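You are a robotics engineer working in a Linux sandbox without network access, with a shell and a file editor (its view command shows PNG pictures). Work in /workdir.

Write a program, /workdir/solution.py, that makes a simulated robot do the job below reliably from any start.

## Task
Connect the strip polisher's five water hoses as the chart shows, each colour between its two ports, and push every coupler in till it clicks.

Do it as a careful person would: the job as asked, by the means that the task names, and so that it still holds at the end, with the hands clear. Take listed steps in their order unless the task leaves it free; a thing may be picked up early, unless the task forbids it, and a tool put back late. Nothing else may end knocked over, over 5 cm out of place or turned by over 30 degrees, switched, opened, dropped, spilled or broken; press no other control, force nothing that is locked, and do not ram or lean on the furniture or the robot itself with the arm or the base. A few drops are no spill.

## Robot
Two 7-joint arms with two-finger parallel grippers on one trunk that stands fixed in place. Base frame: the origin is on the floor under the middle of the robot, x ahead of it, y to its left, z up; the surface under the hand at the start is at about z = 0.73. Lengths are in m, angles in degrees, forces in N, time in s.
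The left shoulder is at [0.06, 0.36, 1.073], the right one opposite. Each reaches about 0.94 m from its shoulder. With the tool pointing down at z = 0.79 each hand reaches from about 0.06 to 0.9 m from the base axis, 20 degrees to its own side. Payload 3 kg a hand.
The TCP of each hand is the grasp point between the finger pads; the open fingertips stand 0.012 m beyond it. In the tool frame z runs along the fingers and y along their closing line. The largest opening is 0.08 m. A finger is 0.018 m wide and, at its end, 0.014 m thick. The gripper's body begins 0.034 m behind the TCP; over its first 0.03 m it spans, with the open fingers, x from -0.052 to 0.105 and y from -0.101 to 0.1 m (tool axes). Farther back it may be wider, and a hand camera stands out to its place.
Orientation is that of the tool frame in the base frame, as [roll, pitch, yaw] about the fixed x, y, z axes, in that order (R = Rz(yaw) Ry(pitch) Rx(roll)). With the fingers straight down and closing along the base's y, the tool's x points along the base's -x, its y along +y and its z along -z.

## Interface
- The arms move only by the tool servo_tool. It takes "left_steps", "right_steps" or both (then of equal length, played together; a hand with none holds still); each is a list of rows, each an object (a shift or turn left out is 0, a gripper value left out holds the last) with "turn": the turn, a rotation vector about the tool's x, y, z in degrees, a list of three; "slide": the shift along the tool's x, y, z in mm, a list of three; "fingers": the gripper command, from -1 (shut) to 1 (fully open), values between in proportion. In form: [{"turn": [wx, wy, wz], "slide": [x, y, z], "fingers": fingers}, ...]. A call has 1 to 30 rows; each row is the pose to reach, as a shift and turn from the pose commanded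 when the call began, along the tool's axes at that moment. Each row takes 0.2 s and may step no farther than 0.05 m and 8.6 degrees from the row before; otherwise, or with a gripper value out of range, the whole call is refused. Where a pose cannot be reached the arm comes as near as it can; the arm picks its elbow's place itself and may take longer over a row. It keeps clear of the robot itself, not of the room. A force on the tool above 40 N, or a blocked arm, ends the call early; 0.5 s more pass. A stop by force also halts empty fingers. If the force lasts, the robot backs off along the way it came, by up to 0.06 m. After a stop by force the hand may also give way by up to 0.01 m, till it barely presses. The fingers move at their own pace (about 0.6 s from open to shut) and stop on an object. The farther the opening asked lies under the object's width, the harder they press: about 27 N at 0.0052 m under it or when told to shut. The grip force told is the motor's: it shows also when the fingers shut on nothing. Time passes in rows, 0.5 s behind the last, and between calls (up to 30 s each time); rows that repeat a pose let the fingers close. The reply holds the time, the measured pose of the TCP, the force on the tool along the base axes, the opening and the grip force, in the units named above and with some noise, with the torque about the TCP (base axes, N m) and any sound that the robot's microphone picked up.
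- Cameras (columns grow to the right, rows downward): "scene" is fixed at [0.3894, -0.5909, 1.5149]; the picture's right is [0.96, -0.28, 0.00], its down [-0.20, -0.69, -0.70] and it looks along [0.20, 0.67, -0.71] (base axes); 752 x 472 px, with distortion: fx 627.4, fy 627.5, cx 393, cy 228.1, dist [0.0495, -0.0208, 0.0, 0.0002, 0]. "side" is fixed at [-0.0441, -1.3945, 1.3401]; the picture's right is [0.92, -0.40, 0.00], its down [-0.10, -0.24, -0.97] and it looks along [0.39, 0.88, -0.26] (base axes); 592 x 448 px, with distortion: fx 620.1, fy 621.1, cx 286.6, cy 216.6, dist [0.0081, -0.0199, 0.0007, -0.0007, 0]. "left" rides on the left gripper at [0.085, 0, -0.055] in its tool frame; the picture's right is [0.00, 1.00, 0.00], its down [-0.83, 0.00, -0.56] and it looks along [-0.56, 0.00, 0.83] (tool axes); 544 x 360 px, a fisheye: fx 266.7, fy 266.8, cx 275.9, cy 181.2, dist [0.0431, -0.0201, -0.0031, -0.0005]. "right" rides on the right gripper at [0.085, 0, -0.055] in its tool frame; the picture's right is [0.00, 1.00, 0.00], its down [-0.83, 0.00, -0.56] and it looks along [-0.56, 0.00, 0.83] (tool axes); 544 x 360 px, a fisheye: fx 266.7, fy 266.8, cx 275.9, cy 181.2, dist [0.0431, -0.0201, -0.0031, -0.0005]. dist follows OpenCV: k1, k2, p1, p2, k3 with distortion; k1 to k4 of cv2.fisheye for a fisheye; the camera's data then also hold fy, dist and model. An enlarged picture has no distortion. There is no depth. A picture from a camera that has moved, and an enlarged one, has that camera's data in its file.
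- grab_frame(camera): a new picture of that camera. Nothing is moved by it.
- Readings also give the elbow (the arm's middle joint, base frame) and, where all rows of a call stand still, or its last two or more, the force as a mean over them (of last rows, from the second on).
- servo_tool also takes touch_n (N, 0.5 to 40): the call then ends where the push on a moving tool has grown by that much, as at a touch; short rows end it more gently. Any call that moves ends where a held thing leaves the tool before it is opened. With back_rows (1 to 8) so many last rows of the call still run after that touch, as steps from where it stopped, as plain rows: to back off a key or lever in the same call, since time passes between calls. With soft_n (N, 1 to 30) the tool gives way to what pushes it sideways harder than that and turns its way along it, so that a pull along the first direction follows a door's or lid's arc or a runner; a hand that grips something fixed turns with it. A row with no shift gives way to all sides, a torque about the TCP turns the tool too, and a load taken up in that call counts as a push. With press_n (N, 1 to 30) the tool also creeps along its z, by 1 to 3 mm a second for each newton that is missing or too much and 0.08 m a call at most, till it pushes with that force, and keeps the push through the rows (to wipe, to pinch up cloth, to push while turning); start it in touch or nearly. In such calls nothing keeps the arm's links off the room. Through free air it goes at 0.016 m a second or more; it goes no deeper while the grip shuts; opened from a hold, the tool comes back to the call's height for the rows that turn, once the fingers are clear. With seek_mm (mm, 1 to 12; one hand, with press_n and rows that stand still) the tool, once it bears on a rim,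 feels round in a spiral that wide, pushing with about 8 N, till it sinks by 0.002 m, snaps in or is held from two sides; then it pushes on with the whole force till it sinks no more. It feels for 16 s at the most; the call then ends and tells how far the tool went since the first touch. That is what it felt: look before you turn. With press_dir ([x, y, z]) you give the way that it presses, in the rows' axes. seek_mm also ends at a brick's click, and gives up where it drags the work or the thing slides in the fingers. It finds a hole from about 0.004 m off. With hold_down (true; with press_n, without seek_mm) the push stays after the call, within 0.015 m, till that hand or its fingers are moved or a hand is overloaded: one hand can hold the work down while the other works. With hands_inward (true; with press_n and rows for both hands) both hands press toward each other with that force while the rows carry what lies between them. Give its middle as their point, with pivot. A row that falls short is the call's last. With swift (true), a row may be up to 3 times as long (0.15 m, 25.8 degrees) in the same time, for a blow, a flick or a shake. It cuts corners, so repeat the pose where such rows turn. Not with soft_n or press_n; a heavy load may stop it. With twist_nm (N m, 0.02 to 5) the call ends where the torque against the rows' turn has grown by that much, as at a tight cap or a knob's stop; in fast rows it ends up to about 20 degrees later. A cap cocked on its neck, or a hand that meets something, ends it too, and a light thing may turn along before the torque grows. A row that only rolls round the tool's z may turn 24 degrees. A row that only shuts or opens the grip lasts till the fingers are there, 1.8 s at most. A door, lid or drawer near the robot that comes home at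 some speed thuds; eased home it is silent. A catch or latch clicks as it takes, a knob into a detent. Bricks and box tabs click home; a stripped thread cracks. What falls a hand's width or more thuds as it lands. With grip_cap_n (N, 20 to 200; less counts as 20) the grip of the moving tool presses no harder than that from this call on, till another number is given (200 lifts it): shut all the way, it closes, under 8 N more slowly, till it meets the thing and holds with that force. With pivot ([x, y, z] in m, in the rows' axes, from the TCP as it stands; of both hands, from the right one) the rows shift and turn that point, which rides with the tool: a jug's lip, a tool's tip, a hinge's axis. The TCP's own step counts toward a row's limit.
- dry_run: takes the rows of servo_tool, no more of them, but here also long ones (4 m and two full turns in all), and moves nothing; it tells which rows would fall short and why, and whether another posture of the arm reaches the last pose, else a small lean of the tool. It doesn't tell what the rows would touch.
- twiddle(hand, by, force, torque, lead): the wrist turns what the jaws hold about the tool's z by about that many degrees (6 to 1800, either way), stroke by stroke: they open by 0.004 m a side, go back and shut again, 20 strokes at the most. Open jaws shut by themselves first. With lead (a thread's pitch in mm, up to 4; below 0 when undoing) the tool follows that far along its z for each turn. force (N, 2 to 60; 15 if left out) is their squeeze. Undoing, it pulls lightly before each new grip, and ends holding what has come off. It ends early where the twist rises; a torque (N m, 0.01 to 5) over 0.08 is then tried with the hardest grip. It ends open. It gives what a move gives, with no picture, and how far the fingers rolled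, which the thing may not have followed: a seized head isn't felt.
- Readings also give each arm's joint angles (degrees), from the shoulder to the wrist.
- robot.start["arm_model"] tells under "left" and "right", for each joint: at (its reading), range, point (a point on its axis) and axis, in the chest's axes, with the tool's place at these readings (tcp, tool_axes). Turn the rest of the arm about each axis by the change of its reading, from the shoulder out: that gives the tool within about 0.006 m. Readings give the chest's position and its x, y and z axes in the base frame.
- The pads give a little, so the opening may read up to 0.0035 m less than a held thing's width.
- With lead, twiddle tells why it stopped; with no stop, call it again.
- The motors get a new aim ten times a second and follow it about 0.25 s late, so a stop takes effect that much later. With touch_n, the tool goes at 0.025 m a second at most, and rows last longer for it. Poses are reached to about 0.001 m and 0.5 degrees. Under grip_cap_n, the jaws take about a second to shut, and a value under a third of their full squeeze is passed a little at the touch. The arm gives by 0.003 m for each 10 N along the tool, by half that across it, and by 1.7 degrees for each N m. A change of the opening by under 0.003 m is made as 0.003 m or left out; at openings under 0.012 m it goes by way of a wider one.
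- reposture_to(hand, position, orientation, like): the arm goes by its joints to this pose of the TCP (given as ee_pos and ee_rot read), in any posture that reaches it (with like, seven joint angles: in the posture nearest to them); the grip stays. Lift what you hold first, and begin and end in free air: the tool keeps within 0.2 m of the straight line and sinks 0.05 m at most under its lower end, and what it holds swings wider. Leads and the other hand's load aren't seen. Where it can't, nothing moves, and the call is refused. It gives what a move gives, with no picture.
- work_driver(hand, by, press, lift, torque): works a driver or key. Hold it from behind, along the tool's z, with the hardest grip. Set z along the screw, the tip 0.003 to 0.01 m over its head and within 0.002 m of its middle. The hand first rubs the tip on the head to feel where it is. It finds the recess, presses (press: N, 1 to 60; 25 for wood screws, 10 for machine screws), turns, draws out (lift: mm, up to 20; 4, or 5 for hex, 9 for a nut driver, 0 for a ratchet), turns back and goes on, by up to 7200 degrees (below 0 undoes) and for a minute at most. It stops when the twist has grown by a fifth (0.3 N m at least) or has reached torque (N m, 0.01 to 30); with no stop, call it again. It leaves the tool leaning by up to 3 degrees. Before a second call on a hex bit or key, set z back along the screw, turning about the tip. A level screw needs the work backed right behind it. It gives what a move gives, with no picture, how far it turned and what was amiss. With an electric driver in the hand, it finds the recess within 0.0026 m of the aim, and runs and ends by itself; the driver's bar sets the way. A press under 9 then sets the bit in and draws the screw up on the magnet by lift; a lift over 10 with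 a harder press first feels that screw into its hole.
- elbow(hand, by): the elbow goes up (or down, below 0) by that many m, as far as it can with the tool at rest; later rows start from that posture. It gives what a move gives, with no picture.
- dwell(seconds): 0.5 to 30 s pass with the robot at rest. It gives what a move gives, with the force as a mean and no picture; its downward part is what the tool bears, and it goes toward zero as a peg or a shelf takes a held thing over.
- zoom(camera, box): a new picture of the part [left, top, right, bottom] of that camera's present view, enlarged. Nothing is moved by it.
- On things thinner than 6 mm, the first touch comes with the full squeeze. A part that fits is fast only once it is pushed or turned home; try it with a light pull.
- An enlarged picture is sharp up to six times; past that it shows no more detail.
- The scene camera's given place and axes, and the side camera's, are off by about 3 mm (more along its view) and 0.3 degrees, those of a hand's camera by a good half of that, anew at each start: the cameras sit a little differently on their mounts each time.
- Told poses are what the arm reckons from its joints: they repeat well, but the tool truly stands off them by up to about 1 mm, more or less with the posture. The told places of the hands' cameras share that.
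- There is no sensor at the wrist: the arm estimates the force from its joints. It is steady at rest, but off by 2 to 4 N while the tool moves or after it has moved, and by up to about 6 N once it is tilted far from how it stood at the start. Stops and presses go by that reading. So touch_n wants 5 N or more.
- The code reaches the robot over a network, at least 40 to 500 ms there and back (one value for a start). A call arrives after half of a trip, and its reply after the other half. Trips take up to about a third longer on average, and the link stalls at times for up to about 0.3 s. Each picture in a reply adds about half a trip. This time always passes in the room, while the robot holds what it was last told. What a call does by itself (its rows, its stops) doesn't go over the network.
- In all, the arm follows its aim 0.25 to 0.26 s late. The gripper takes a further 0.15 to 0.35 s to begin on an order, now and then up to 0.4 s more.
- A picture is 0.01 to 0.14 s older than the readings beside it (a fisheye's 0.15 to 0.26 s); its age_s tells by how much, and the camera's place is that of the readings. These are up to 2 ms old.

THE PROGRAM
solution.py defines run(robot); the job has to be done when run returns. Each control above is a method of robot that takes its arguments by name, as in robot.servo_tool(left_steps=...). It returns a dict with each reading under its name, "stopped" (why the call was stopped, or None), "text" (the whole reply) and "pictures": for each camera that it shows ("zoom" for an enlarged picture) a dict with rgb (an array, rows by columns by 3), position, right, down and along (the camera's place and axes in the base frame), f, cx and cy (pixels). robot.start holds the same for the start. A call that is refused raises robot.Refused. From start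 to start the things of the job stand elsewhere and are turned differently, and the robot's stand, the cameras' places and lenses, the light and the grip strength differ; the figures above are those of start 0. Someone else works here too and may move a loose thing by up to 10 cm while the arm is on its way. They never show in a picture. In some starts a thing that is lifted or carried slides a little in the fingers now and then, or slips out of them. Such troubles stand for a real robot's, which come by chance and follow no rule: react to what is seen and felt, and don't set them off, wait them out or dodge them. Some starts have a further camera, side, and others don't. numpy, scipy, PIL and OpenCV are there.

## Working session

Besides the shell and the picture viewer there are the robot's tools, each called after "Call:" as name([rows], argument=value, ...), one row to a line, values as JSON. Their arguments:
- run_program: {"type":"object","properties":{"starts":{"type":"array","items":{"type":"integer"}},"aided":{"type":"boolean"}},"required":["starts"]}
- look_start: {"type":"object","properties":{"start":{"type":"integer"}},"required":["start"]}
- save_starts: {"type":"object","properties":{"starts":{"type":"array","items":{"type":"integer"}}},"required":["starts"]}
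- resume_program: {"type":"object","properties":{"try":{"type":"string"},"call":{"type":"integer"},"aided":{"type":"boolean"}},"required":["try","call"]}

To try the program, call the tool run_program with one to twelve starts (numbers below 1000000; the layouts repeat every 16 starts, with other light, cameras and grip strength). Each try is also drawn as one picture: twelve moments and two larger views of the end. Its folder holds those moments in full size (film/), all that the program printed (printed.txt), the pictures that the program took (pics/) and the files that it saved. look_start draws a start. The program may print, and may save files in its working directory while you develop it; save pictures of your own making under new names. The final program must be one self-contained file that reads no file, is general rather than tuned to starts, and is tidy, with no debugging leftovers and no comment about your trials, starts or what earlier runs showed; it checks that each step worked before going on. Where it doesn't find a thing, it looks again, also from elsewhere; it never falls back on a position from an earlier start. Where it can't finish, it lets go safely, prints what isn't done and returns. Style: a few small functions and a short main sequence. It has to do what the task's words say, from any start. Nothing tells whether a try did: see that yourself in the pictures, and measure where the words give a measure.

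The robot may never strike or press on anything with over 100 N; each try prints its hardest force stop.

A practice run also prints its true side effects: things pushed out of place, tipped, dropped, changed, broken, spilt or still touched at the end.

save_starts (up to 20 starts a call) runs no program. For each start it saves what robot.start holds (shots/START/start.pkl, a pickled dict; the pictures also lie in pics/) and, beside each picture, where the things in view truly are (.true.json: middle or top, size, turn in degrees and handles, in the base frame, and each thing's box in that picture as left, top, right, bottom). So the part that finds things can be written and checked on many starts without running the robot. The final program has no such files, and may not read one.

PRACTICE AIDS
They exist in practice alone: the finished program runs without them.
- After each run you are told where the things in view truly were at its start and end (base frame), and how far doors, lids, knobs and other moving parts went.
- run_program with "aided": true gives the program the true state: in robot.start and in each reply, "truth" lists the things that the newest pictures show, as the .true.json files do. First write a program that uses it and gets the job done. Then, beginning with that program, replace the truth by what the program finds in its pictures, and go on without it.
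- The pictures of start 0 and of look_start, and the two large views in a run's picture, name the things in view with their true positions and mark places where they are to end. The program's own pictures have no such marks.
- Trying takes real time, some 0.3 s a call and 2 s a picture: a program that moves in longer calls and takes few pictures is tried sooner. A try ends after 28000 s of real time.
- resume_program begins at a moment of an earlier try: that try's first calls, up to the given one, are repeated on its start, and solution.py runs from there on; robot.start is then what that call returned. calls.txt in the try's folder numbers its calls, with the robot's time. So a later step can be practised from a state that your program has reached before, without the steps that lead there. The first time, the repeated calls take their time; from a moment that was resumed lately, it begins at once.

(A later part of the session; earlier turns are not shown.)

```bash
cd /workdir && cat src/motion.py src/vision.py src/couplers.py
```

```text
"""Connects the strip polisher's five water hoses as its chart shows.

Lengths are in m and angles in degrees. A heading is a level direction, counted from the base's x toward its y.
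A coupler's pose is the middle of its sleeve, its heading and its pitch. Ports are numbered from the left.
"""
from collections import Counter, namedtuple
from itertools import product

import cv2
import numpy as np
from scipy.optimize import least_squares
from scipy.spatial.transform import Rotation

UP = np.array([0.0, 0.0, 1.0])
BENCH, DEPTH = 0.73, 0.29  # the bench's height, and its depth in front of the ports
RESTING, CARRY, OVERHEAD = BENCH + 0.008, BENCH + 0.08, BENCH + 0.18
HUES = {'red': 0, 'yellow': 45, 'green': 133, 'blue': 222}
COLOURS = [*HUES, 'black']
ROUNDS = 60

# The grip across a coupler's sleeve: its tilt and opening, its place from the sleeve's middle, and the held width.
SIDE_TILT, SIDE_OPENING, BEHIND, ABOVE, SLEEVE = 35, 0.024, 0.007, 0.0075, (0.0125, 0.0175)
Grip = namedtuple('Grip', 'place heading tilt inward opening widths')


def level(heading):
    return np.array([np.cos(np.radians(heading)), np.sin(np.radians(heading)), 0.0])


def others(colour):
    return [other for other in COLOURS if other != colour]


def wrap(angle):
    return (angle + 180) % 360 - 180


def tool_turn(heading, tilt):
    """The camera side faces the heading and the fingers lean that way by the tilt."""
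    return Rotation.from_euler('ZY', [heading + 180, 180 + tilt], degrees=True)


class Arm:
    """One arm, moved by place, heading and tilt. Heading 180 is the untwisted wrist."""

    def __init__(self, robot, side):
        self.robot, self.side = robot, side
        self.out = 1 if side == 'left' else -1
        self.mount, self.grey, self.heard = np.zeros(6), None, ''
        self.read(robot.start, 180)

    def read(self, reply, heading):
        self.heard += ''.join(line for line in reply['text'].split('\n') if line.startswith('heard'))
        self.place = np.array(reply[self.side + '_ee_pos'])
        self.turn = Rotation.from_euler('xyz', reply[self.side + '_ee_rot'], degrees=True)
        self.force = np.array(reply[self.side + '_force'])
        self.opening = reply[self.side + '_opening']
        _, across, along = self.turn.as_matrix().T
        self.heading = heading + wrap(np.degrees(np.arctan2(across[0], -across[1])) - heading)
        self.tilt = np.degrees(np.arctan2(along @ level(self.heading), -along[2]))

    def row(self, stance, lean=(0, 0, 0)):
        """The row that leads to a stance: a place, a heading and a tilt."""
        turn = tool_turn(*stance[3:]) * Rotation.from_rotvec(lean, degrees=True)
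        return {'slide': (self.turn.inv().apply(stance[:3] - self.place) * 1000).tolist(),
                'turn': (self.turn.inv() * turn).as_rotvec(degrees=True).tolist()}

    def spare_reach(self, places, heading, tilt):
        """How much farther the arm could stretch with the tool at these places."""
        wrists = places - 0.207 * tool_turn(heading, tilt).apply([0, 0, 1])
        return 0.785 - np.linalg.norm(wrists - [0.06, 0.36 * self.out, 1.073], axis=-1)

    def move(self, place=None, heading=None, tilt=None, opening=None, step=0.04, hold=0, **options):
        """Goes there in a straight line; tells whether it got there without a stop."""
        goal = np.r_[self.place if place is None else place,
                     self.heading if heading is None else heading,
                     self.tilt if tilt is None else tilt]
        while True:
            start = np.r_[self.place, self.heading, self.tilt]
            way = goal - start
            lean = (tool_turn(*start[3:]).inv() * self.turn).as_rotvec(degrees=True)
            count = int(max(np.linalg.norm(way[:3]) / step, (np.hypot(*way[3:]) + np.linalg.norm(lean)) / 8)) + 1
            shares = list(np.arange(1, count + 1) / count)
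            shares = shares[:20] if count > 22 else shares + [1.0] * hold
            fingers = {} if opening is None else {'fingers': opening / 0.04 - 1}
            rows = [{**self.row(start + share * way, (1 - share) * lean), **fingers} for share in shares]
            reply = self.robot.servo_tool(**{self.side + '_steps': rows}, **options)
            self.read(reply, start[3] + shares[-1] * way[3] * (0.5 if reply['stopped'] else 1))
            if reply['stopped'] or shares[-1] == 1 or 'out of reach' in reply['text']:
                return not reply['stopped'] and np.linalg.norm(self.place - goal[:3]) < 0.006

    def hover(self, target, height):
        """Holds the camera over a target, leaning back where the arm would be stretched."""
        for tilt in (10, 0, -10):
            place = target + Rotation.from_euler('y', tilt - 10, degrees=True).apply(height * UP)
            if self.spare_reach(place, 180, tilt) > 0:
                break
        self.move(place, 180, tilt, SIDE_OPENING, hold=3)

    def rock(self, turn, pivot, **options):
        """Turns the tool about a point and back again; both are given along the base's axes."""
        rows = [{'turn': (share * self.turn.inv().apply(turn)).tolist()} for share in (0.3, 0.6, 1, 1, 1, 0.5, 0)]
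        pivot = self.turn.inv().apply(pivot).tolist()
        self.read(self.robot.servo_tool(**{self.side + '_steps': rows}, pivot=pivot, **options), self.heading)

    def straighten(self, place, tilt):
        """Goes through free air to an untwisted posture with the elbow up; where no way is found, from elsewhere."""
        orientation = tool_turn(180, tilt).as_euler('xyz', degrees=True).tolist()
        for _ in range(6):
            try:
                return self.read(self.robot.reposture_to(hand=self.side, position=list(place), orientation=orientation,
                                                         like=[0, 15, 0, 120, 0, 70, 0]), 180)
            except self.robot.Refused:
                self.move(0.7 * self.place + 0.3 * np.array(place) + 0.02 * UP, 0.85 * self.heading + 0.15 * 180)


def ramp(value, low, high):
    return np.clip((value - low) / (high - low), 0, 1)


class View:
    """A picture from a hand's camera, with the mount error of that camera taken out."""

    def __init__(self, arm, box=None):
        if box is None:
            self.data = arm.robot.grab_frame(camera=arm.side)['pictures'][arm.side]
        else:
            self.data = arm.robot.zoom(camera=arm.side, box=box)['pictures']['zoom']
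        self.side = arm.side
        self.correct(arm.mount)
        if arm.grey is None:
            arm.grey = self.bench_grey()
        self.grey = arm.grey

    def correct(self, mount):
        axes = np.array([self.data[name] for name in ('right', 'down', 'along')])
        self.eye = np.array(self.data['position']) + mount[:3] @ axes
        self.axes = Rotation.from_rotvec(mount[3:]).as_matrix() @ axes

    def pixels(self, points):
        data, local = self.data, (points - self.eye) @ self.axes.T
        if data.get('model') == 'fisheye':
            radius = np.hypot(local[..., 0], local[..., 1]) + 1e-9
            angle = np.arctan2(radius, local[..., 2])
            scale = angle * np.polyval([*data['dist'][::-1], 1], angle ** 2) / radius
        else:
            scale = 1 / np.maximum(local[..., 2], 1e-3)
        return local[..., :2] * scale[..., None] * [data['f'], data.get('fy', data['f'])] + [data['cx'], data['cy']]

    def colours(self, points):
        pixels = self.pixels(points).astype(np.float32)
        return cv2.remap(self.data['rgb'].astype(np.float32), pixels, None, cv2.INTER_LINEAR)

    def bench_grey(self):
        x, y = np.meshgrid(np.linspace(0.5, 0.65, 40), np.linspace(-0.1, 0.4, 80))
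        seen = self.colours(np.dstack([x, y, x * 0 + BENCH])).reshape(-1, 3)
        return np.median(seen[seen.sum(1) > 0], axis=0)


class Sheet:
    """A view laid flat on a plane square to one base axis, as a layer from 0 to 1 for each colour."""

    def __init__(self, view, low, high, grain):
        self.eye, self.low, self.grain = view.eye, np.array(low, float), grain
        self.normal = int(np.argmin(np.subtract(high, low)))
        self.spans = [axis for axis in range(3) if axis != self.normal]
        ticks = [np.arange(a, b + grain / 2, grain) for a, b in zip(low, high)]
        self.points = np.stack(np.meshgrid(*ticks, indexing='ij'), -1).squeeze(self.normal)
        rgb = view.colours(self.points) / view.grey
        self.rgb = rgb  # DEV
        light = self.light = rgb.mean(2)
        self.seen = light > 0.05
        tint = self.tint = rgb @ np.exp(2j * np.pi * np.arange(3) / 3) / (3 * light + 0.03)
        hue, strength = np.angle(tint, deg=True), np.abs(tint)
        self.layers = {name: ramp(strength, 0.07, 0.19) * ramp(np.abs(wrap(hue - HUES[name])), 26, 16) for name in HUES}
        ground = cv2.medianBlur(np.clip(light * 100, 5, 255).astype(np.uint8), 2 * int(0.025 / grain) + 1) / 100
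        grey = ramp(strength, 0.12, 0.07) * self.seen
        gloss = np.ones((2 * int(0.003 / grain) + 1,) * 2)
        self.layers['black'] = np.minimum(cv2.morphologyEx(ramp(light / ground, 0.8, 0.6) * grey, cv2.MORPH_CLOSE, gloss), grey)
        self.layers = {name: cv2.GaussianBlur(layer.astype(np.float32), (0, 0), 0.0007 / grain)
                       for name, layer in self.layers.items()}

    def place(self, row, column):
        place = self.low.copy()
        place[self.spans] += np.array([row, column]) * self.grain
        return place

    def sample(self, layer, points):
        """The layer's values where the camera sees these points, given as rows of points."""
        rays = points - self.eye
        hits = self.eye + rays * ((self.low - self.eye)[self.normal] / rays[..., [self.normal]])
        cells = ((hits - self.low) / self.grain)[..., self.spans[::-1]]
        return cv2.remap(layer, cells.astype(np.float32), None, cv2.INTER_LINEAR)


def find_rings(view, face):
    """Where the brass rings of the ports appear on the plane x = face."""
    sheet = Sheet(view, [face, -0.5, BENCH - 0.04], [face, 0.8, BENCH + 0.15], 0.0005)
    brass = cv2.GaussianBlur((sheet.tint * np.exp(-0.5j)).real, (0, 0), 1.5) > 0.06
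    rings = []
    for outline in cv2.findContours(brass.astype(np.uint8), cv2.RETR_EXTERNAL, cv2.CHAIN_APPROX_NONE)[0]:
        radius, moments = cv2.minEnclosingCircle(outline)[1], cv2.moments(outline)
        if 0.006 < radius * sheet.grain < 0.02 and moments['m00'] > 0.85 * np.pi * radius ** 2:
            row, column = moments['m01'] / moments['m00'], moments['m10'] / moments['m00']
            middle = round(row), round(column)
            if sheet.light[middle] < 0.8 * sheet.light[middle[0], middle[1] + round(0.7 * radius)]:
                rings.append(sheet.place(row, column))
    return rings


def at_port_height(view, ring):
    return view.eye + (ring - view.eye) * (BENCH + 0.05 - view.eye[2]) / (ring[2] - view.eye[2])


def adjust_ports(sightings, sides):
    """Fits the ports' places and both cameras' mount errors to (view, ring) pairs; ports from left to right."""
    rough = np.array([at_port_height(view, ring) for view, ring in sightings])
    order = [i for i in np.argsort(-rough[:, 1]) if abs(rough[i, 0] - np.median(rough[:, 0])) < 0.03]
    groups = [g for g in np.split(order, np.flatnonzero(np.diff(rough[order, 1]) < -0.02) + 1) if len(g) > 1]
    seen = [(k, sightings[i][0], sightings[i][0].pixels(sightings[i][1])) for k, g in enumerate(groups) for i in g]

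    def misfit(values):
        mounts, ports = dict(zip(sides, values[:12].reshape(2, 6))), values[12:].reshape(-1, 3)
        for view in {view for _, view, _ in seen}:
            view.correct(mounts[view.side])
        errors = [(view.pixels(ports[k]) - pixel) / view.data['f'] / 0.0015 for k, view, pixel in seen]
        off_row = (ports - np.median(ports, axis=0))[:, ::2]
        return np.r_[np.ravel(errors), np.tanh(off_row / 0.003).ravel() * 8, values[:12] / np.tile(np.repeat([0.0015, 0.002], 3), 2)]

    guess = np.r_[np.zeros(12), np.ravel([rough[g].mean(0) for g in groups])]
    fit = least_squares(misfit, guess, x_scale=0.001, loss='soft_l1')
    return fit.x[12:].reshape(-1, 3), fit.x[:12].reshape(2, 6)


def read_chart(view, face):
    """The colours of the chart's lines where they leave the port marks, from left to right."""
    sheet = Sheet(view, [face + 0.2, -0.3, BENCH + 0.17], [face + 0.2, 0.6, BENCH + 0.45], 0.001)
    names = np.array(COLOURS + [''])
    labels = np.argmax([sheet.layers[name] for name in COLOURS] + [sheet.light * 0 + 0.5], axis=0)
    readings = []
    for row in labels[::-1].T:
        runs = [run for run in np.split(row, np.flatnonzero(np.diff(row)) + 1) if 3 <= len(run) <= 14]
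        colours = [str(names[run[0]]) for run in runs if names[run[0]]]
        if sorted(colours) == sorted(COLOURS * 2):
            readings.append(tuple(colours))
    best = max(readings, key=readings.count, default=None)
    return best if readings.count(best) >= 5 else None


def patch(along, across):
    return np.array([(a, side * b) for a in along for b in across for side in (1, -1)]) / 1000


# A coupler's outline in mm from the middle of its sleeve: (points, brass or own colour, weight).
OUTLINE = [(patch(np.linspace(-12.5, 12.5, 7), (3, 6.5)), False, 1.0),
           (patch(np.linspace(-12, 12, 5), (9.5,)), False, -0.5),
           (patch((-15.5, 15.5), (6.5,)), False, -0.2),
           (patch((-25, -29, -33), (0,)), False, 0.1),
           (patch((32, 36, 40), (0,)), False, -0.15),
           (patch((16, 19, 22, 25), (2,)), True, 0.25),
           (patch((-16, -18, -20), (3,)), True, 0.2),
           (np.r_[patch((18, 23), (5.5,)), patch((29,), (1,))], True, -0.15)]
SPOTS = np.concatenate([points for points, _, _ in OUTLINE])
OWN, BRASS = (np.concatenate([np.full(len(points), weight / len(points) * (brass == kind))
                              for points, brass, weight in OUTLINE]) for kind in (False, True))

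# Where the fingers come down beside a sleeve, and the middle and the two sides of a short run of hose.
FOOTPRINT = patch(np.linspace(-14, 6, 6), np.linspace(14, 26, 5))
HOSE_CORE, HOSE_FLANKS = patch(np.linspace(-18, 18, 7), (1,)), patch(np.linspace(-12, 12, 5), (8, 11))


def axis_of(pose):
    heading, pitch = np.radians(pose[..., 3]), np.radians(pose[..., 4])
    return np.stack([np.cos(heading) * np.cos(pitch), np.sin(heading) * np.cos(pitch), np.sin(pitch)], -1)


def likeness(sheet, colour, poses):
    axis = axis_of(poses)
    side = np.cross(axis, poses[:, :3] - sheet.eye)
    side /= np.linalg.norm(side, axis=1, keepdims=True)
    points = poses[:, None, :3] + SPOTS[:, :1] * axis[:, None] + SPOTS[:, 1:] * side[:, None]
    return sheet.sample(sheet.layers[colour], points) @ OWN + sheet.sample(sheet.layers['yellow'], points) @ BRASS


def fit_coupler(sheets, colour, pose, spread):
    """The pose near the given one that best fits the coupler's outline in all sheets, and how well."""
    chance, spread = np.random.default_rng(0), np.array(spread, float)
    for _ in range(14):
        poses = pose + chance.normal(size=(300, 5)) * spread
        scores = np.mean([likeness(sheet, colour, poses) for sheet in sheets], axis=0)
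        best = poses[np.argsort(-scores)[:15]]
        pose, spread = best.mean(0), np.minimum(0.5 * spread + 0.7 * best.std(0), spread)
    return pose, scores.max()


def find_couplers(sheet, colour):
    """Poses of couplers that lie on the bench, each with its likeness."""
    blurred = cv2.GaussianBlur(sheet.layers[colour], (0, 0), 0.006 / sheet.grain)
    peaks = (blurred > 0.5) & (blurred == cv2.dilate(blurred, np.ones((15, 15))))
    found = []
    for cell in np.argwhere(peaks):
        poses = np.array([[*sheet.place(*cell), heading, 0] for heading in range(0, 360, 6)])
        start = poses[np.argmax(likeness(sheet, colour, poses))]
        found.append(max((fit_coupler([sheet], colour, start + [0, 0, 0, flip, 0], [0.004, 0.004, 0, 8, 0])
                          for flip in (0, 180)), key=lambda fit: fit[1]))
    return found
```

```bash
cd /workdir && cat src/station.py; cat cl.sh det.sh gr.sh; cat src/dbg.py; cat tmp/ed1.py | head -20
```

```text
def block(xs, ys, zs):
    return np.array(np.meshgrid(xs, ys, zs)).reshape(3, -1).T


# The hand in its tool frame: body, back block and camera.
HAND = np.concatenate([block([-0.016, 0.016], np.linspace(-0.101, 0.101, 15), [-0.034]),
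                       block([-0.024, 0.024], [-0.101, 0.101], [-0.09]),
                       block([-0.052, -0.03], [-0.018, 0, 0.018], [-0.043, -0.083]),
                       block([0.093], [-0.012, 0.012], [-0.047]), block([0.112], [-0.012, 0.012], [-0.071])])

# The order of the ports: the hoses that end up lowest come first.
ORDER = (8, 9, 1, 2, 4, 3, 7, 5, 6, 0)


class Station:
    """The row of ports, from left to right, with the colour that each takes and those that are plugged."""

    def __init__(self, ports, colours):
        self.ports, self.colours, self.plugged = ports, colours, set()
        self.failures, self.misses = Counter(), []
        self.face, self.middle = np.median(ports[:, 0]), (ports[0, 1] + ports[-1, 1]) / 2

    def pair(self, colour):
        return [k for k, wanted in enumerate(self.colours) if wanted == colour]

    def free(self, colour):
        return [k for k in self.pair(colour) if k not in self.plugged]

    def unplugged(self):
        return [k for k in range(len(self.ports)) if k not in self.plugged]

    def mate(self, k):
        return sum(self.pair(self.colours[k])) - k

    def anchors(self, colour):
        return self.ports[[k for k in self.pair(colour) if k in self.plugged]]

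    def leash(self, k, place):
        """How far from its plugged end the hose for port k may be drawn by a point that now lies at the place."""
        port = self.ports[self.mate(k)]
        if self.mate(k) not in self.plugged:
            return np.inf
        return max(np.linalg.norm(place - port) + 0.005, np.linalg.norm(self.ports[k] - port) + 0.08)

    def side_of(self, k):
        """1 for the left port of its hose, -1 for the right one."""
        return 1 if k == self.pair(self.colours[k])[0] else -1

    def shade(self, k, places):
        """Above 0 at places that the hose from port k hangs over or fences in."""
        near, far = self.ports[[k, self.mate(k)], 1]
        if self.mate(k) not in self.plugged and ORDER.index(self.mate(k)) > ORDER.index(k):
            far = np.clip(far, near - 0.08, near + 0.08)
        aside, out = places[..., 1] - (near + far) / 2, self.face - places[..., 0]
        loop = 1 - ((aside / (abs(near - far) / 2 + 0.04)) ** 4 + (out / 0.19) ** 4) ** 0.25
        return np.maximum(loop, np.minimum(1 - out / 0.07, 1 - abs(places[..., 1] - near) / 0.12))

    def clearance(self, places, heading, tilt):
        """How far the hand at each of these places stays from the housings and the plugged couplers."""
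        x, y, z = np.moveaxis(np.array(places)[..., None, :] + tool_turn(heading, tilt).apply(HAND), -1, 0)
        gaps = np.maximum(self.face - x, z - BENCH - 0.13)
        for port in self.ports[list(self.plugged)]:
            gaps = np.minimum(gaps, np.max([self.face - 0.045 - x, abs(y - port[1]) - 0.008, z - port[2] - 0.008], axis=0))
        return gaps.min(-1)


def park(arm):
    arm.straighten([0.38, 0.08 + 0.53 * arm.out, BENCH + 0.3], 0)


def find_ports(arms):
    """Looks at the ports from afar, then from three sides with each hand, which also calibrates its camera."""
    left, views = arms[0], []
    park(arms[1])
    for aside in (0, 0.05, -0.05, 0.1, -0.1):
        left.move([0.52, 0.15 + aside, BENCH + 0.29], 180, -15, hold=3)
        views += [View(left, [50, 60, 290, 300]), View(left, [260, 60, 500, 300])]
        rough = np.array([at_port_height(view, ring) for view in views for ring in find_rings(view, 0.73)])
        if len(rough) < 4:
            continue
        face, middle = np.median(rough[:, 0]), (rough[:, 1].min() + rough[:, 1].max() + aside) / 2
        for arm in arms:
            for back, out, up, turn, tilt in ((0.15, 0.08, 0.19, 25, -20), (0.15, 0.26, 0.19, -25, -20), (0.09, 0.18, 0.22, 0, 10)):
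                arm.move([face - back, middle + out * arm.out, BENCH + up], 180 + turn * arm.out, tilt, hold=3)
                views.append(View(arm, [120, 20, 430, 300]))
            park(arm)
        ports, mounts = adjust_ports([(view, ring) for view in views for ring in find_rings(view, face)],
                                     [arm.side for arm in arms])
        ports = ports[abs(ports[:, 0] - np.median(ports[:, 0])) < 0.005]
        if len(ports) == 2 * len(COLOURS):
            for arm, mount in zip(arms, mounts):
                arm.mount = mount
            return ports
    return None


def find_chart(arm, ports):
    face, middle = np.median(ports[:, 0]), (ports[0, 1] + ports[-1, 1]) / 2
    for back, aside, up in ((0.16, 0, 0.42), (0.2, 0.04, 0.4), (0.13, -0.04, 0.44), (0.22, 0, 0.36)):
        arm.move([face - back, middle + aside, BENCH + up], 180, -32, hold=3)
        colours = read_chart(View(arm, [130, 75, 420, 355]), face)
        if colours:
            return colours
    return None


def find_station(arms):
    ports = find_ports(arms)
    colours = None if ports is None else find_chart(arms[0], ports)
    return colours and Station(ports, colours)
for r in "$@"; do printf "== $r"; grep -v '^       \|^PORTS\|^CHART' /workdir/runs/$r/log.txt | sed -E 's/^(SURVEY [0-9]+) #.*/\1/; s/ p-?[01]\)/)/g; s/ z0\.7(3[5-9]|4[01])//g; s/([ dy(])0\./\1/g; s/([dyz])(-?)0\./\1\2/g; s/True/ok/g; s/^  I [lr] / /; s/ r[0-9]{2,3}//; s/PUSH ok -(1[7-9]|2[0-3]) n/OK/; s/SIDES /S/; s/yellow/yel/; s/black/blk/; s/green/grn/; s/[()]//g' | awk '{ if ($1=="SURVEY") printf "\n%s",$2; else printf " %s",$0 } END {print ""}' | sed -E 's/ +/ /g' | cut -c1-260; done
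# det.sh run fromRound [toRound]
awk -v a="$2" -v b="${3:-$2}" '/^SURVEY/{on=($2>=a&&$2<=b)} on' /workdir/runs/$1/log.txt | sed -E 's/ +/ /g; s/\[ /[/g; s/([ [-])0\./\1./g; s/stopped in row ([0-9]+) \((left|right) hand\)/STOP\1/; s/the (left|right) tool went since the first touch/went/' | cut -c1-${4:-250}
# gr.sh pattern before runs... : lines before a marker, compact
p="$1"; n="$2"; shift; shift
for r in "$@"; do grep -B$n -E "$p" /workdir/runs/$r/log.txt | sed -E 's/ +/ /g; s/\[ /[/g; s/([ [-])0\./\1./g; s/stopped in row ([0-9]+) \((left|right) hand\)/STOP\1/; s/stops so far.*//; s/: the force on the tool changed.*/ touch/; s/ q \[[^]]*\]//; s/ #[0-9]+ [0-9.]+//' | cut -c1-170; done


# ---- debug ----
import pickle, time, traceback, functools
np.set_printoptions(precision=4,suppress=True,linewidth=220)
def say(*a):
    with open('log.txt','a') as f: print(*a,file=f)
NOW=[0]; TAG=['']; TRUTH=[None]; CALLS=[0]
_read=Arm.read
def read(self,reply,heading):
    self.reply=reply; NOW[0]=reply['t']; _read(self,reply,heading)
Arm.read=read
_move=Arm.move
def move(a,place=None,heading=None,tilt=None,opening=None,**o):
    goal=np.r_[a.place if place is None else place, a.heading if heading is None else heading, a.tilt if tilt is None else tilt]
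    ok=_move(a,place,heading,tilt,opening,**o); r=a.reply
    extra=[l[:200] for l in r['text'].split('\n') if not l.startswith(('left_','right_','chest','t:','stopped')) and 'joints allow' not in l]
    say('      ',a.side[0],'#%d'%CALLS[0],r['t'],goal[:3].round(3),goal[3:].round(0),'err',((a.place-goal[:3])*1000).round(1),round(a.heading-goal[3],1),round(a.tilt-goal[4],1),'F',a.force,'w',a.opening,'q',np.round(r[a.side+'_joint angles']).astype(int),*[k for k in o if k not in('step','hold','press_dir')],(r['stopped'] or '')[:90],*extra)
    if TAG[0]=='let_go' and r['stopped']: say('  CAUGHT')
    if 'out of reach' in r['text'] and np.linalg.norm(a.place-goal[:3])>.004 and not r['stopped'] and 'press_n' not in o: say('  SHORT'+a.side[0])
    return ok
Arm.move=move
_vinit=View.__init__
def vinit(v,arm,box=None):
    _vinit(v,arm,box)
    with open('views.pkl','ab') as f: pickle.dump(dict(tag=TAG[0],data=v.data,side=v.side,mount=arm.mount.copy(),grey=v.grey,place=arm.place,turn=arm.turn.as_quat(),t=NOW[0],truth=TRUTH[0]),f)
View.__init__=vinit
def true_poses(col):
    T=TRUTH[0]
    if not T: return []
    T=T['things'] if isinstance(T,dict) else T
    hose=[t for t in T if t['name']==col+' hose']; out=[]
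    for t in T:
        if t['name']==col+' coupler':
            c=np.array(t['centre'])
            if hose:
                e=min((np.array(k) for k in hose[0]['corners']),key=lambda k:abs(np.linalg.norm(k-c)-.0225)); ax=(c-e)/np.linalg.norm(c-e)
                out.append(np.r_[c-.0025*ax,np.degrees(np.arctan2(ax[1],ax[0])),90-t['tilt']])
            else: out.append(np.r_[c,0,90-t['tilt']])
    return out
def terr(col,pose):
    P=true_poses(col)
    if not P or pose is None: return ''
    p=min(P,key=lambda p:np.linalg.norm(p[:3]-pose[:3])); e=(pose-p)[:3]*1000
    return f'ERR along {e@level(p[3]):.1f} lat {e@level(p[3]+90):.1f} z {e[2]:.1f} h {wrap(pose[3]-p[3]):.0f} truepitch {p[4]:.0f}' if np.abs(e).max()>2.5 or abs(wrap(pose[3]-p[3]))>6 else ''
ST=[None]; C0=[0]
def fp(p): return 'None' if p is None else f'(d{ST[0].face-p[0]:.3f} y{p[1]:.3f} z{p[2]:.3f}'+(f' h{p[3]%360:.0f} p{p[4]:.0f})' if len(p)>3 else ')')
def trace(name,after=None,before=None):
    f=globals()[name]
    def g(*a,**k):
        old=TAG[0]; TAG[0]=name
        if before: before(*a,**k)
        r=f(*a,**k); TAG[0]=old
        if after: after(r,*a,**k)
        return r
    globals()[name]=g
trace('find_ports',lambda r,arms:say('PORTS',None if r is None else (np.median(r[:,0]).round(4),r[:,1].round(3),r[:,2].round(3))))
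trace('find_chart',lambda r,*a:say('CHART',r))
trace('survey',lambda r,arms,st,turn:say(f'SURVEY {turn} #{CALLS[0]} t{NOW[0]} plugged {sorted(st.plugged)}',' '.join(f'{k}{st.colours[k][:3]}{fp(p)}' for k,p in r[1].items())),lambda arms,st,turn:ST.__setitem__(0,st))
SC=[0]; COV=[0]
def _fit(r,*a): SC[0]=max(SC[0],r[1])
_fc=fit_coupler
def fit_coupler(*a):
    r=_fc(*a); SC[0]=max(SC[0],r[1]); return r
trace('cover',lambda r,*a:COV.__setitem__(0,r))
def _insp(r,arm,col,pose):
    r,cov=r
    say('  I',arm.side[0],col,fp(r) if r is not None else 'NONE at'+fp(pose),f's{SC[0]:.2f}' if SC[0]<1.1 else '','' if r is None else f'r{room_for(ST[0],r[:3],r[3])*1000:.0f}'+(f' COV{COV[0]}' if cov else ''),terr(col,r))
trace('inspect',_insp,lambda *a:SC.__setitem__(0,0))
trace('seated',lambda r,arms,st:say('  SEAT out',sorted(st.plugged-r)))
trace('carry',lambda r,arm,*a:r or say('  SNAG' if arm.opening>.003 else '  LOST',fp(arm.place)))
trace('work_on',None,lambda arm,st,sh,k,pose,tries,aside:aside or say('  ASIDE'))
trace('let_go')
def kind(g): return 'S' if g.widths==SLEEVE else 'E' if g.widths[0]>.02 else 'H'
trace('drag',lambda r,arm,g,way,*a:say('  D' if r else '  Dfail',f'{-way[0]*1000:.0f},{way[1]*1000:.0f}'))
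trace('haul',None,lambda arm,st,k,pose:say('  HAUL',st.colours[k]))
SH=[0]
def _take(r,arm,g):
    k=kind(g); say('  '+k+(fp(np.r_[g.place[:2],.738,g.heading,0])+(f' k{-4*g.tilt:.0f}' if g.tilt else '') if k=='H' else '')+(' no' if not r else f'{(ABOVE+(g.place-arm.place)@g.inward)*1000:.0f}' if k=='S' else ''))
trace('take',_take)
trace('push_home',lambda r,arm,aim,*a:say('  PUSH',r,*((arm.place-aim)*1000).round().astype(int)[:1 if r else 3],'n%d'%(CALLS[0]-C0[0]-2)),lambda *a:C0.__setitem__(0,CALLS[0]))
_rock=Arm.rock
def rock(a,turn,*b,**o):
    _rock(a,turn,*b,**o); say('       rock',turn,a.place,a.force,a.opening,a.reply['stopped'])
Arm.rock=rock
_run=run
def run(robot):
    class Spy:
        Refused=robot.Refused; start=robot.start
        def __getattr__(s,n):
            def call(**k):
                try: r=getattr(robot,n)(**k); CALLS[0]+=1
                except robot.Refused as e: say('  REFUSED',n,str(e)[:150]); CALLS[0]+=1; raise
                if n in('zoom','grab_frame'): TRUTH[0]=r.get('truth')
                for l in r.get('text','').split('\n'):
                    if l.startswith('heard') and l!='heard: snap': say('  '+l.upper()[7:],NOW[0])
                if 'passed its limit' in (r.get('stopped') or ''): say('  FORCE#%d'%CALLS[0])
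                return r
            return call
    try: _run(Spy())
    except Exception: say(traceback.format_exc()); print(traceback.format_exc()[-400:])
    say('END',NOW[0],ST[0] and sorted(ST[0].plugged)); print('END',NOW[0],ST[0] and len(ST[0].plugged))
import re
def sub(path,a,b,n=1):
    s=open(path).read(); assert s.count(a)==n,(path,a,s.count(a)); open(path,'w').write(s.replace(a,b))
M,V,S,J='src/motion.py','src/vision.py','src/station.py','src/job.py'
sub(M,'''"""Goes there in a straight line; tells whether it went without a stop."""''','''"""Goes there in a straight line; tells whether it got there without a stop."""''')
sub(M,'''                return not reply['stopped']
''','''                return not reply['stopped'] and np.linalg.norm(self.place - goal[:3]) < 0.006

    def hover(self, target, height):
        """Holds the camera over a target, leaning back where the arm would be stretched."""
        for tilt in (10, 0, -10):
            place = target + Rotation.from_euler('y', tilt - 10, degrees=True).apply(height * UP)
            if self.spare_reach(place, 180, tilt) > 0:
                break
        self.move(place, 180, tilt, SIDE_OPENING, hold=3)
''')
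sub(M,'''COLOURS = [*HUES, 'black']
''','''COLOURS = [*HUES, 'black']
SIDE_OPENING, END_OPENING = 0.024, 0.036
''')
```

```bash
cd /workdir && sh det.sh 024_start55 16 17 | head -150
```

```text
SURVEY 16 #450 t1037.2 plugged [1, 2, 3, 4, 5, 6, 7, 8, 9] 0bla(d0.178 y0.539 z0.738 h90 p0)
 l #452 1044.5 [.554 .539 .91 ] [180. 10.] err [-.2 -.2 -.3] -.0 .0 F [-.8 2. -1.3] w .0238 q [-27 14 8 124 -6 52 -15] 
 l #454 1047.0 [.644 .539 .91 ] [180. 10.] err [.6 .5 .1] .0 -.1 F [1. 2. .] w .0238 q [-26 27 10 104 -9 59 -11] 
 I l black (d0.177 y0.537 z0.737 h90 p0) r66 
 l #456 1051.8 [.6 .53 .91] [90. 35.] err [. -1. -.5] -.3 -.1 F [1. 1.6 -1.6] w .0238 q [-21 17 11 125 -56 47 -58] 
 l #457 1053.8 [.6 .53 .794] [90. 35.] err [.2 1.2 .2] .4 .0 F [-.8 2.2 -1.3] w .0238 q [-20 32 8 120 -67 42 -46] 
 l #458 1055.3 [.6 .53 .766] [90. 35.] err [.1 -.1 -.3] .1 .2 F [-.3 1.9 -1.6] w .0238 q [-18 36 7 118 -70 41 -42] 
 l #459 1059.0 [.6 .53 .741] [90. 35.] err [.8 -.1 3.8] .0 .0 F [.7 3. -1.9] w .0238 q [-18 39 6 117 -72 40 -40] touch_n STOP13: the force on the tool changed by as much as was asked; the 
 l #460 1060.1 [.601 .53 .746] [90. 35.] err [-.6 . -.4] .0 -.1 F [.5 2.9 -1.9] w .0238 q [-18 39 6 117 -72 40 -40] 
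 l #461 1061.7 [.601 .53 .746] [90. 35.] err [. .1 . ] -.1 .1 F [.5 2.9 -1.7] w .0155 q [-18 39 6 117 -72 40 -40] 
 S9
 l #462 1064.7 [.606 .523 .8 ] [90. 35.] err [.3 .2 -.1] .0 -.3 F [-1.4 1.9 -.5] w .0155 q [-19 32 8 120 -66 43 -46] touch_n 
 l #463 1068.8 [.652 .454 .81 ] [50. 35.] err [-.3 -.8 . ] .0 .2 F [.7 2. -.1] w .0155 q [-16 31 8 120 -90 26 -58] touch_n 
 l #464 1072.5 [.702 .454 .81 ] [. 35.] err [.2 -.1 -.7] -.1 -.0 F [1.3 -.1 1.1] w .0155 q [-26 43 10 100 -127 -7 -72] touch_n 
 l #465 1075.2 [.727 .454 .79 ] [. 35.] err [-.6 .9 -.1] -.1 .2 F [2.9 . -.2] w .0155 q [-21 48 4 93 -123 -10 -74] touch_n 
 l #466 1077.1 [.759 .454 .79 ] [-. 35.] err [-15.9 1. .2] .0 .0 F [1.8 .3 .6] w .0155 q [-14 51 -4 88 -118 -14 -73] touch_n STOP1: the force on the tool changed by as much as was asked; the c
 l #467 1095.1 [.743 .455 .79 ] [-. 35.] err [5.1 -.5 -8.9] -.0 -1.2 F [-23.6 .1 1.8] w .0152 q [-7 54 -13 84 -115 -18 -70] seek_mm press_n went: [.0047, -.0001, -.0089]
 rock [0, -5, 0] [.7509 .4544 .7784] [-26.3 .9 -2.9] .0152 None
 rock [0, 5, 0] [.7528 .4544 .778 ] [-20.7 .7 -5.5] .0152 None
 rock [0, 0, 4] [.7536 .4542 .7776] [-25.1 2.5 -6.5] .0152 None
 rock [0, 0, -4] [.754 .4547 .7773] [-22.8 2.8 -7.5] .0152 None
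 l #472 1111.6 [.754 .455 .777] [-. 34.] err [1.4 -1.5 -3.9] 2.2 3.2 F [1.2 .6 -.5] w .0152 q [-21 53 6 89 -114 -7 -81] seek_mm press_n STOP1: it sank and bears again, or is held from two sides; the comm went: [.0013, -.0014, -.0039]
 rock [0, -8, 0] [.7627 .4535 .7704] [-23.4 -.3 -3.5] .0155 None
 rock [0, 8, 0] [.7631 .4536 .77 ] [-23.2 1.4 -1.8] .0152 None
 rock [0, 0, 4] [.763 .4536 .7701] [-22.9 -.7 -1.4] .0152 None
 rock [0, 0, -4] [.7631 .4537 .7703] [-24.3 .7 -1.9] .0152 None
 l #477 1121.9 [.756 .454 .77 ] [1. 36.] err [6.9 -.4 .6] .8 .8 F [-4.8 -.3 -2.6] w .0152 q [-12 56 -5 79 -131 -13 -57] 
 PUSH False -14 0 -19 n10
 l #478 1124.2 [.702 .453 .771] [2. 36.] err [2.4 -.3 3.1] .1 .4 F [1.5 . 1.2] w .0152 q [-29 48 15 97 -143 -1 -58] 
 l #479 1127.6 [.652 .454 .81 ] [50. 35.] err [.4 -. -1.4] .2 -.2 F [.6 1.8 -.6] w .0152 q [-12 31 2 120 -88 23 -57] touch_n 
 l #480 1131.3 [.597 .497 .783] [90. 35.] err [-.3 .5 .7] -.1 -.3 F [-.6 2.3 -.4] w .0152 q [-12 32 3 122 -64 41 -44] touch_n 
 l #481 1134.0 [.597 .498 .744] [90. 35.] err [.6 1. 20.5] .1 .1 F [-.5 4.3 3.7] w .0152 q [-11 35 2 120 -66 39 -41] touch_n STOP9: the force on the tool changed by as much as was asked; the c
 l #482 1135.1 [.598 .499 .766] [90. 35.] err [.3 -.9 -.1] .0 .0 F [-.2 4.3 3.2] w .0152 q [-11 35 2 120 -66 39 -41] 
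 l #483 1136.9 [.598 .498 .765] [90. 35.] err [-.4 -.6 -1.2] .0 .1 F [.1 2.9 -.6] w .0284 q [-11 35 2 120 -65 40 -42] 
 l #484 1139.8 [.598 .483 .815] [90. 35.] err [-.1 .5 -.2] .0 .3 F [.8 1.7 -1.5] w .0284 q [-11 28 4 123 -61 43 -46] touch_n 
 l #485 1144.4 [.598 .484 .91 ] [90. 35.] err [-.1 -.3 .5] .0 .0 F [.8 2.8 -1.2] w .0696 q [-12 15 7 126 -52 49 -56] touch_n 
 l #486 1145.5 [.607 .483 .93 ] [90. 35.] err [-.4 .7 -.2] .0 .0 F [.4 3.3 -2.3] w .0696 q [-12 14 7 124 -50 51 -59] 
 l #488 1150.0 [.642 .35 .98 ] [180. 15.] err [-.2 .1 -.2] .1 .1 F [-.4 2.5 1.5] w .0241 q [3 20 -2 103 1 72 0] 
 r #490 1154.5 [.642 -.03 .98 ] [180. 15.] err [.1 .3 .1] .0 .2 F [-1.9 -2.5 -1. ] w .0244 q [9 37 25 80 -7 79 34] 
SURVEY 17 #491 t1154.5 plugged [1, 2, 3, 4, 5, 6, 7, 8, 9] 0bla(d0.177 y0.508 z0.738 h76 p0)
 l #493 1162.3 [.556 .519 .91 ] [180. 10.] err [.6 .1 -.4] -.3 .3 F [-.5 1.1 -.5] w .0241 q [-8 14 -9 125 -1 51 -16] 
 l #495 1164.8 [.644 .497 .91 ] [180. 10.] err [-. -.2 .2] .3 -.3 F [1.4 2.6 .2] w .0241 q [-6 25 -7 107 1 57 -13] 
 I l black (d0.177 y0.507 z0.738 h74 p0) r47 
 l #497 1171.1 [.598 .5 .91 ] [74. 35.] err [.5 -.8 1.2] -.2 .0 F [.3 .4 -2.2] w .0241 q [-3 13 -7 131 -60 35 -66] 
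 l #498 1172.9 [.598 .5 .796] [74. 35.] err [-.4 .5 .2] .1 .1 F [. 1. -2.4] w .0241 q [-1 29 -11 126 -72 27 -49] 
 l #499 1174.3 [.598 .5 .768] [74. 35.] err [.3 -.1 -.8] -.2 .0 F [.5 1.4 -1.1] w .0241 q [0 34 -11 124 -75 26 -45] 
 l #500 1177.7 [.598 .5 .743] [74. 35.] err [.4 .2 2.4] -.0 .1 F [-.4 .7 1.7] w .0241 q [0 37 -12 122 -77 25 -42] touch_n 
 l #501 1178.7 [.599 .5 .746] [74. 35.] err [. -.1 -.6] .1 .0 F [-.1 .5 1.3] w .0241 q [0 37 -12 122 -76 26 -43] 
 l #502 1180.3 [.599 .5 .745] [74. 35.] err [.3 -.2 -.1] -.0 -.0 F [.7 .9 1.1] w .0158 q [0 37 -12 122 -77 26 -42] 
 S7
 l #503 1183.3 [.604 .495 .8 ] [74. 35.] err [-1.7 .8 -1.1] .0 -.3 F [-.6 1.8 -1.8] w .0158 q [-1 29 -10 125 -71 28 -50] touch_n 
 l #504 1186.8 [.652 .454 .81 ] [50. 35.] err [.6 -.6 -.8] .0 .2 F [.1 .3 -1.2] w .0158 q [0 31 -10 120 -84 18 -58] touch_n 
 l #505 1189.5 [.702 .454 .81 ] [. 35.] err [-.1 1. .7] -.1 .2 F [2. -2. 1.1] w .0158 q [-24 43 8 97 -139 -8 -58] touch_n 
 l #506 1191.9 [.727 .454 .788] [. 35.] err [. -1.9 -.1] .0 -.1 F [.5 .3 1.3] w .0158 q [-18 49 3 89 -136 -11 -58] touch_n 
 l #507 1193.8 [.759 .454 .788] [. 35.] err [-14.6 -.1 -.1] -.1 -.1 F [.3 .7 .1] w .0155 q [-12 52 -4 83 -133 -15 -57] touch_n STOP1: the force on the tool changed by as much as was asked; the c
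 l #508 1211.3 [.745 .454 .788] [-. 35.] err [1.1 6.2 .8] -.0 -.1 F [-8.1 -1.7 -3.9] w .0152 q [-13 53 -4 82 -132 -16 -58] seek_mm press_n went: [.0007, .0059, .0009]
 rock [0, -5, 0] [.7494 .46 .7855] [-23. .3 -6.7] .0155 None
 rock [0, 5, 0] [.7548 .4594 .7864] [-18. -2. -6.6] .0152 None
 rock [0, 0, 4] [.7633 .4595 .7876] [-17.7 -2. -5.5] .0155 None
 rock [0, 0, -4] [.7634 .4596 .7878] [-25.8 -2.9 -5.3] .0152 None
 l #513 1237.2 [.763 .46 .788] [-. 34.] err [.1 2.1 .4] .1 .5 F [-7.1 -.8 -3.7] w .0152 q [-7 57 -14 77 -124 -21 -60] seek_mm press_n went: [.0, .0022, .0001]
 rock [0, -8, 0] [.7634 .4638 .7894] [-25. 3.3 .7] .0155 None
 FORCE#515
 rock [0, 8, 0] [.7632 .462 .7909] [-3.8 2.4 3.2] .0155 STOP4: the force on the tool passed its limit at 46 N (the readings are from after the stop); the commanded pose is now the measured one
 rock [0, 0, 4] [.7631 .462 .7909] [-3.4 2.7 3.6] .0155 None
 rock [0, 0, -4] [.7631 .462 .7909] [-3.9 2.6 3.6] .0155 None
 l #518 1243.9 [.762 .462 .791] [2. 29.] err [1.6 -.5 .3] -.2 -.1 F [-1.7 .6 1.9] w .0155 q [-1 63 -22 63 -137 -32 -37] stops so far: 1, the hardest at 46 N
 PUSH False -14 8 4 n10
 l #519 1246.1 [.702 .462 .792] [2. 29.] err [-.2 .7 -1.3] .2 -.1 F [.9 -.5 -.1] w .0155 q [-8 48 -10 89 -138 -19 -48] stops so far: 1, the hardest at 46 N
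 l #520 1249.1 [.652 .454 .81 ] [50. 35.] err [.1 -.4 .1] -.0 .2 F [-.8 1.4 -.8] w .0155 q [44 65 -66 102 -116 -28 6] touch_n stops so far: 1, the hardest at 46 N
 l #521 1252.8 [.593 .475 .783] [74. 35.] err [-.2 -.2 .1] .2 -.3 F [2.1 2. -.5] w .0155 q [42 67 -57 96 -150 -32 60] touch_n stops so far: 1, the hardest at 46 N
 l #522 1255.1 [.593 .474 .744] [74. 35.] err [.5 1. 25.5] .0 .0 F [2.8 4.3 3.8] w .0155 q [41 69 -57 95 -148 -32 60] touch_n STOP8: the force on the tool changed by as much as was asked; the c stops so far: 1, the hardest at 46 N
 l #523 1256.1 [.594 .476 .77 ] [75. 35.] err [.1 -.7 -.4] .1 .3 F [3.2 4.6 3.7] w .0155 q [41 69 -57 96 -148 -32 60] stops so far: 1, the hardest at 46 N
 l #524 1257.9 [.594 .475 .77 ] [75. 35.] err [-.7 -.5 -1.1] .0 .0 F [.5 2.8 -.6] w .0284 q [41 69 -57 96 -148 -32 60] stops so far: 1, the hardest at 46 N
 l #525 1260.5 [.589 .46 .819] [75. 35.] err [.5 2.6 -8.6] .0 .0 F [-.4 1. -1.9] w .0284 q [42 61 -53 97 -163 -33 71] touch_n left hand out of reach, approached as far as the arm can: row 2 (row 2: joint 5, 6 at its end (1 is at the shoulder); short 
 SHORTl
 l #526 1261.8 [.59 .463 .91 ] [75. 35.] err [-1.3 -.5 -86.2] -.5 -.4 F [-.6 .7 .2] w .0703 q [42 58 -54 99 -163 -33 70] touch_n left hand out of reach, approached as far as the arm can: row 1 (row 1: joint 5, 6 at its end (1 is at the shoulder); sho
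 SHORTl
 l #527 1263.5 [.572 .481 .824] [74. 35.] err [.1 .1 -.1] -.1 .4 F [-.9 .3 -1. ] w .0703 q [42 57 -55 103 -162 -30 66] touch_n stops so far: 1, the hardest at 46 N
 l #528 1265.9 [.572 .482 .91 ] [74. 35.] err [-.6 -.2 -47.7] .0 .0 F [1.3 .4 -2.6] w .0703 q [44 53 -58 104 -164 -33 65] touch_n left hand out of reach, approached as far as the arm can: row 2 (row 2: joint 5, 6 at its end (1 is at the shoulder); sh
 SHORTl
 l #529 1267.0 [.595 .489 .862] [74. 35.] err [-17.2 -4.8 1.6] -.6 .0 F [1.4 1. -1.7] w .0703 q [43 53 -58 103 -164 -32 64] touch_n left hand out of reach, approached as far as the arm can: row 1 (row 1: joint 5, 6 at its end (1 is at the shoulder); 
 SHORTl
 l #530 1268.0 [.578 .484 .91 ] [74. 35.] err [-.1 -.1 -42.9] .1 .0 F [.9 .7 -2. ] w .0703 q [44 53 -58 103 -164 -32 64] touch_n left hand out of reach, approached as far as the arm can: row 1 (row 1: joint 5, 6 at its end (1 is at the shoulder); sho
 SHORTl
 l #531 1269.1 [.598 .499 .867] [74. 35.] err [-14.1 -10.6 .5] .0 .0 F [.9 1.1 -1.8] w .0703 q [42 53 -58 102 -164 -33 64] touch_n left hand out of reach, approached as far as the arm can: row 1 (row 1: joint 5, 6 at its end (1 is at the shoulder); s
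 SHORTl
 l #532 1270.1 [.584 .489 .91 ] [74. 35.] err [.1 -.3 -39.2] .0 .0 F [.7 1.3 -2.3] w .0703 q [42 53 -58 102 -164 -33 64] touch_n left hand out of reach, approached as far as the arm can: row 1 (row 1: joint 5, 6 at its end (1 is at the shoulder); sho
 SHORTl
 l #533 1271.4 [.596 .51 .871] [74. 35.] err [-7.3 -9.4 .7] -.6 -.0 F [.6 2.3 -2.2] w .0703 q [40 53 -58 101 -164 -33 62] touch_n left hand out of reach, approached as far as the arm can: row 1 (row 1: joint 5, 6 at its end (1 is at the shoulder); sh
 SHORTl
 l #534 1272.5 [.588 .501 .91 ] [73. 35.] err [. -.2 -36.4] .0 .0 F [.5 2.6 -2. ] w .0703 q [40 53 -58 101 -164 -33 62] left hand out of reach, approached as far as the arm can: row 1 (row 1: joint 5, 6 at its end (1 is at the shoulder); short by .00
 SHORTl
 l #535 1273.4 [.607 .501 .93 ] [73. 35.] err [-18.5 -.1 -54.5] .0 .0 F [.5 2.5 -1.4] w .0703 q [40 53 -58 101 -164 -33 62] left hand out of reach, approached as far as the arm can: row 1 (row 1: joint 5, 6 at its end (1 is at the shoulder); short by
 SHORTl
 l #537 1280.7 [.642 .305 .98 ] [180. 15.] err [-.1 .1 -.2] .2 -.1 F [.6 1.1 -.4] w .0244 q [8 20 -3 103 2 72 4] stops so far: 1, the hardest at 46 N
 r #539 1285.1 [.642 -.075 .98 ] [180. 15.] err [-.8 -.6 -.3] -.0 .0 F [-1. -2.4 -1. ] w .0244 q [5 33 24 87 -6 76 30] stops so far: 1, the hardest at 46 N
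```

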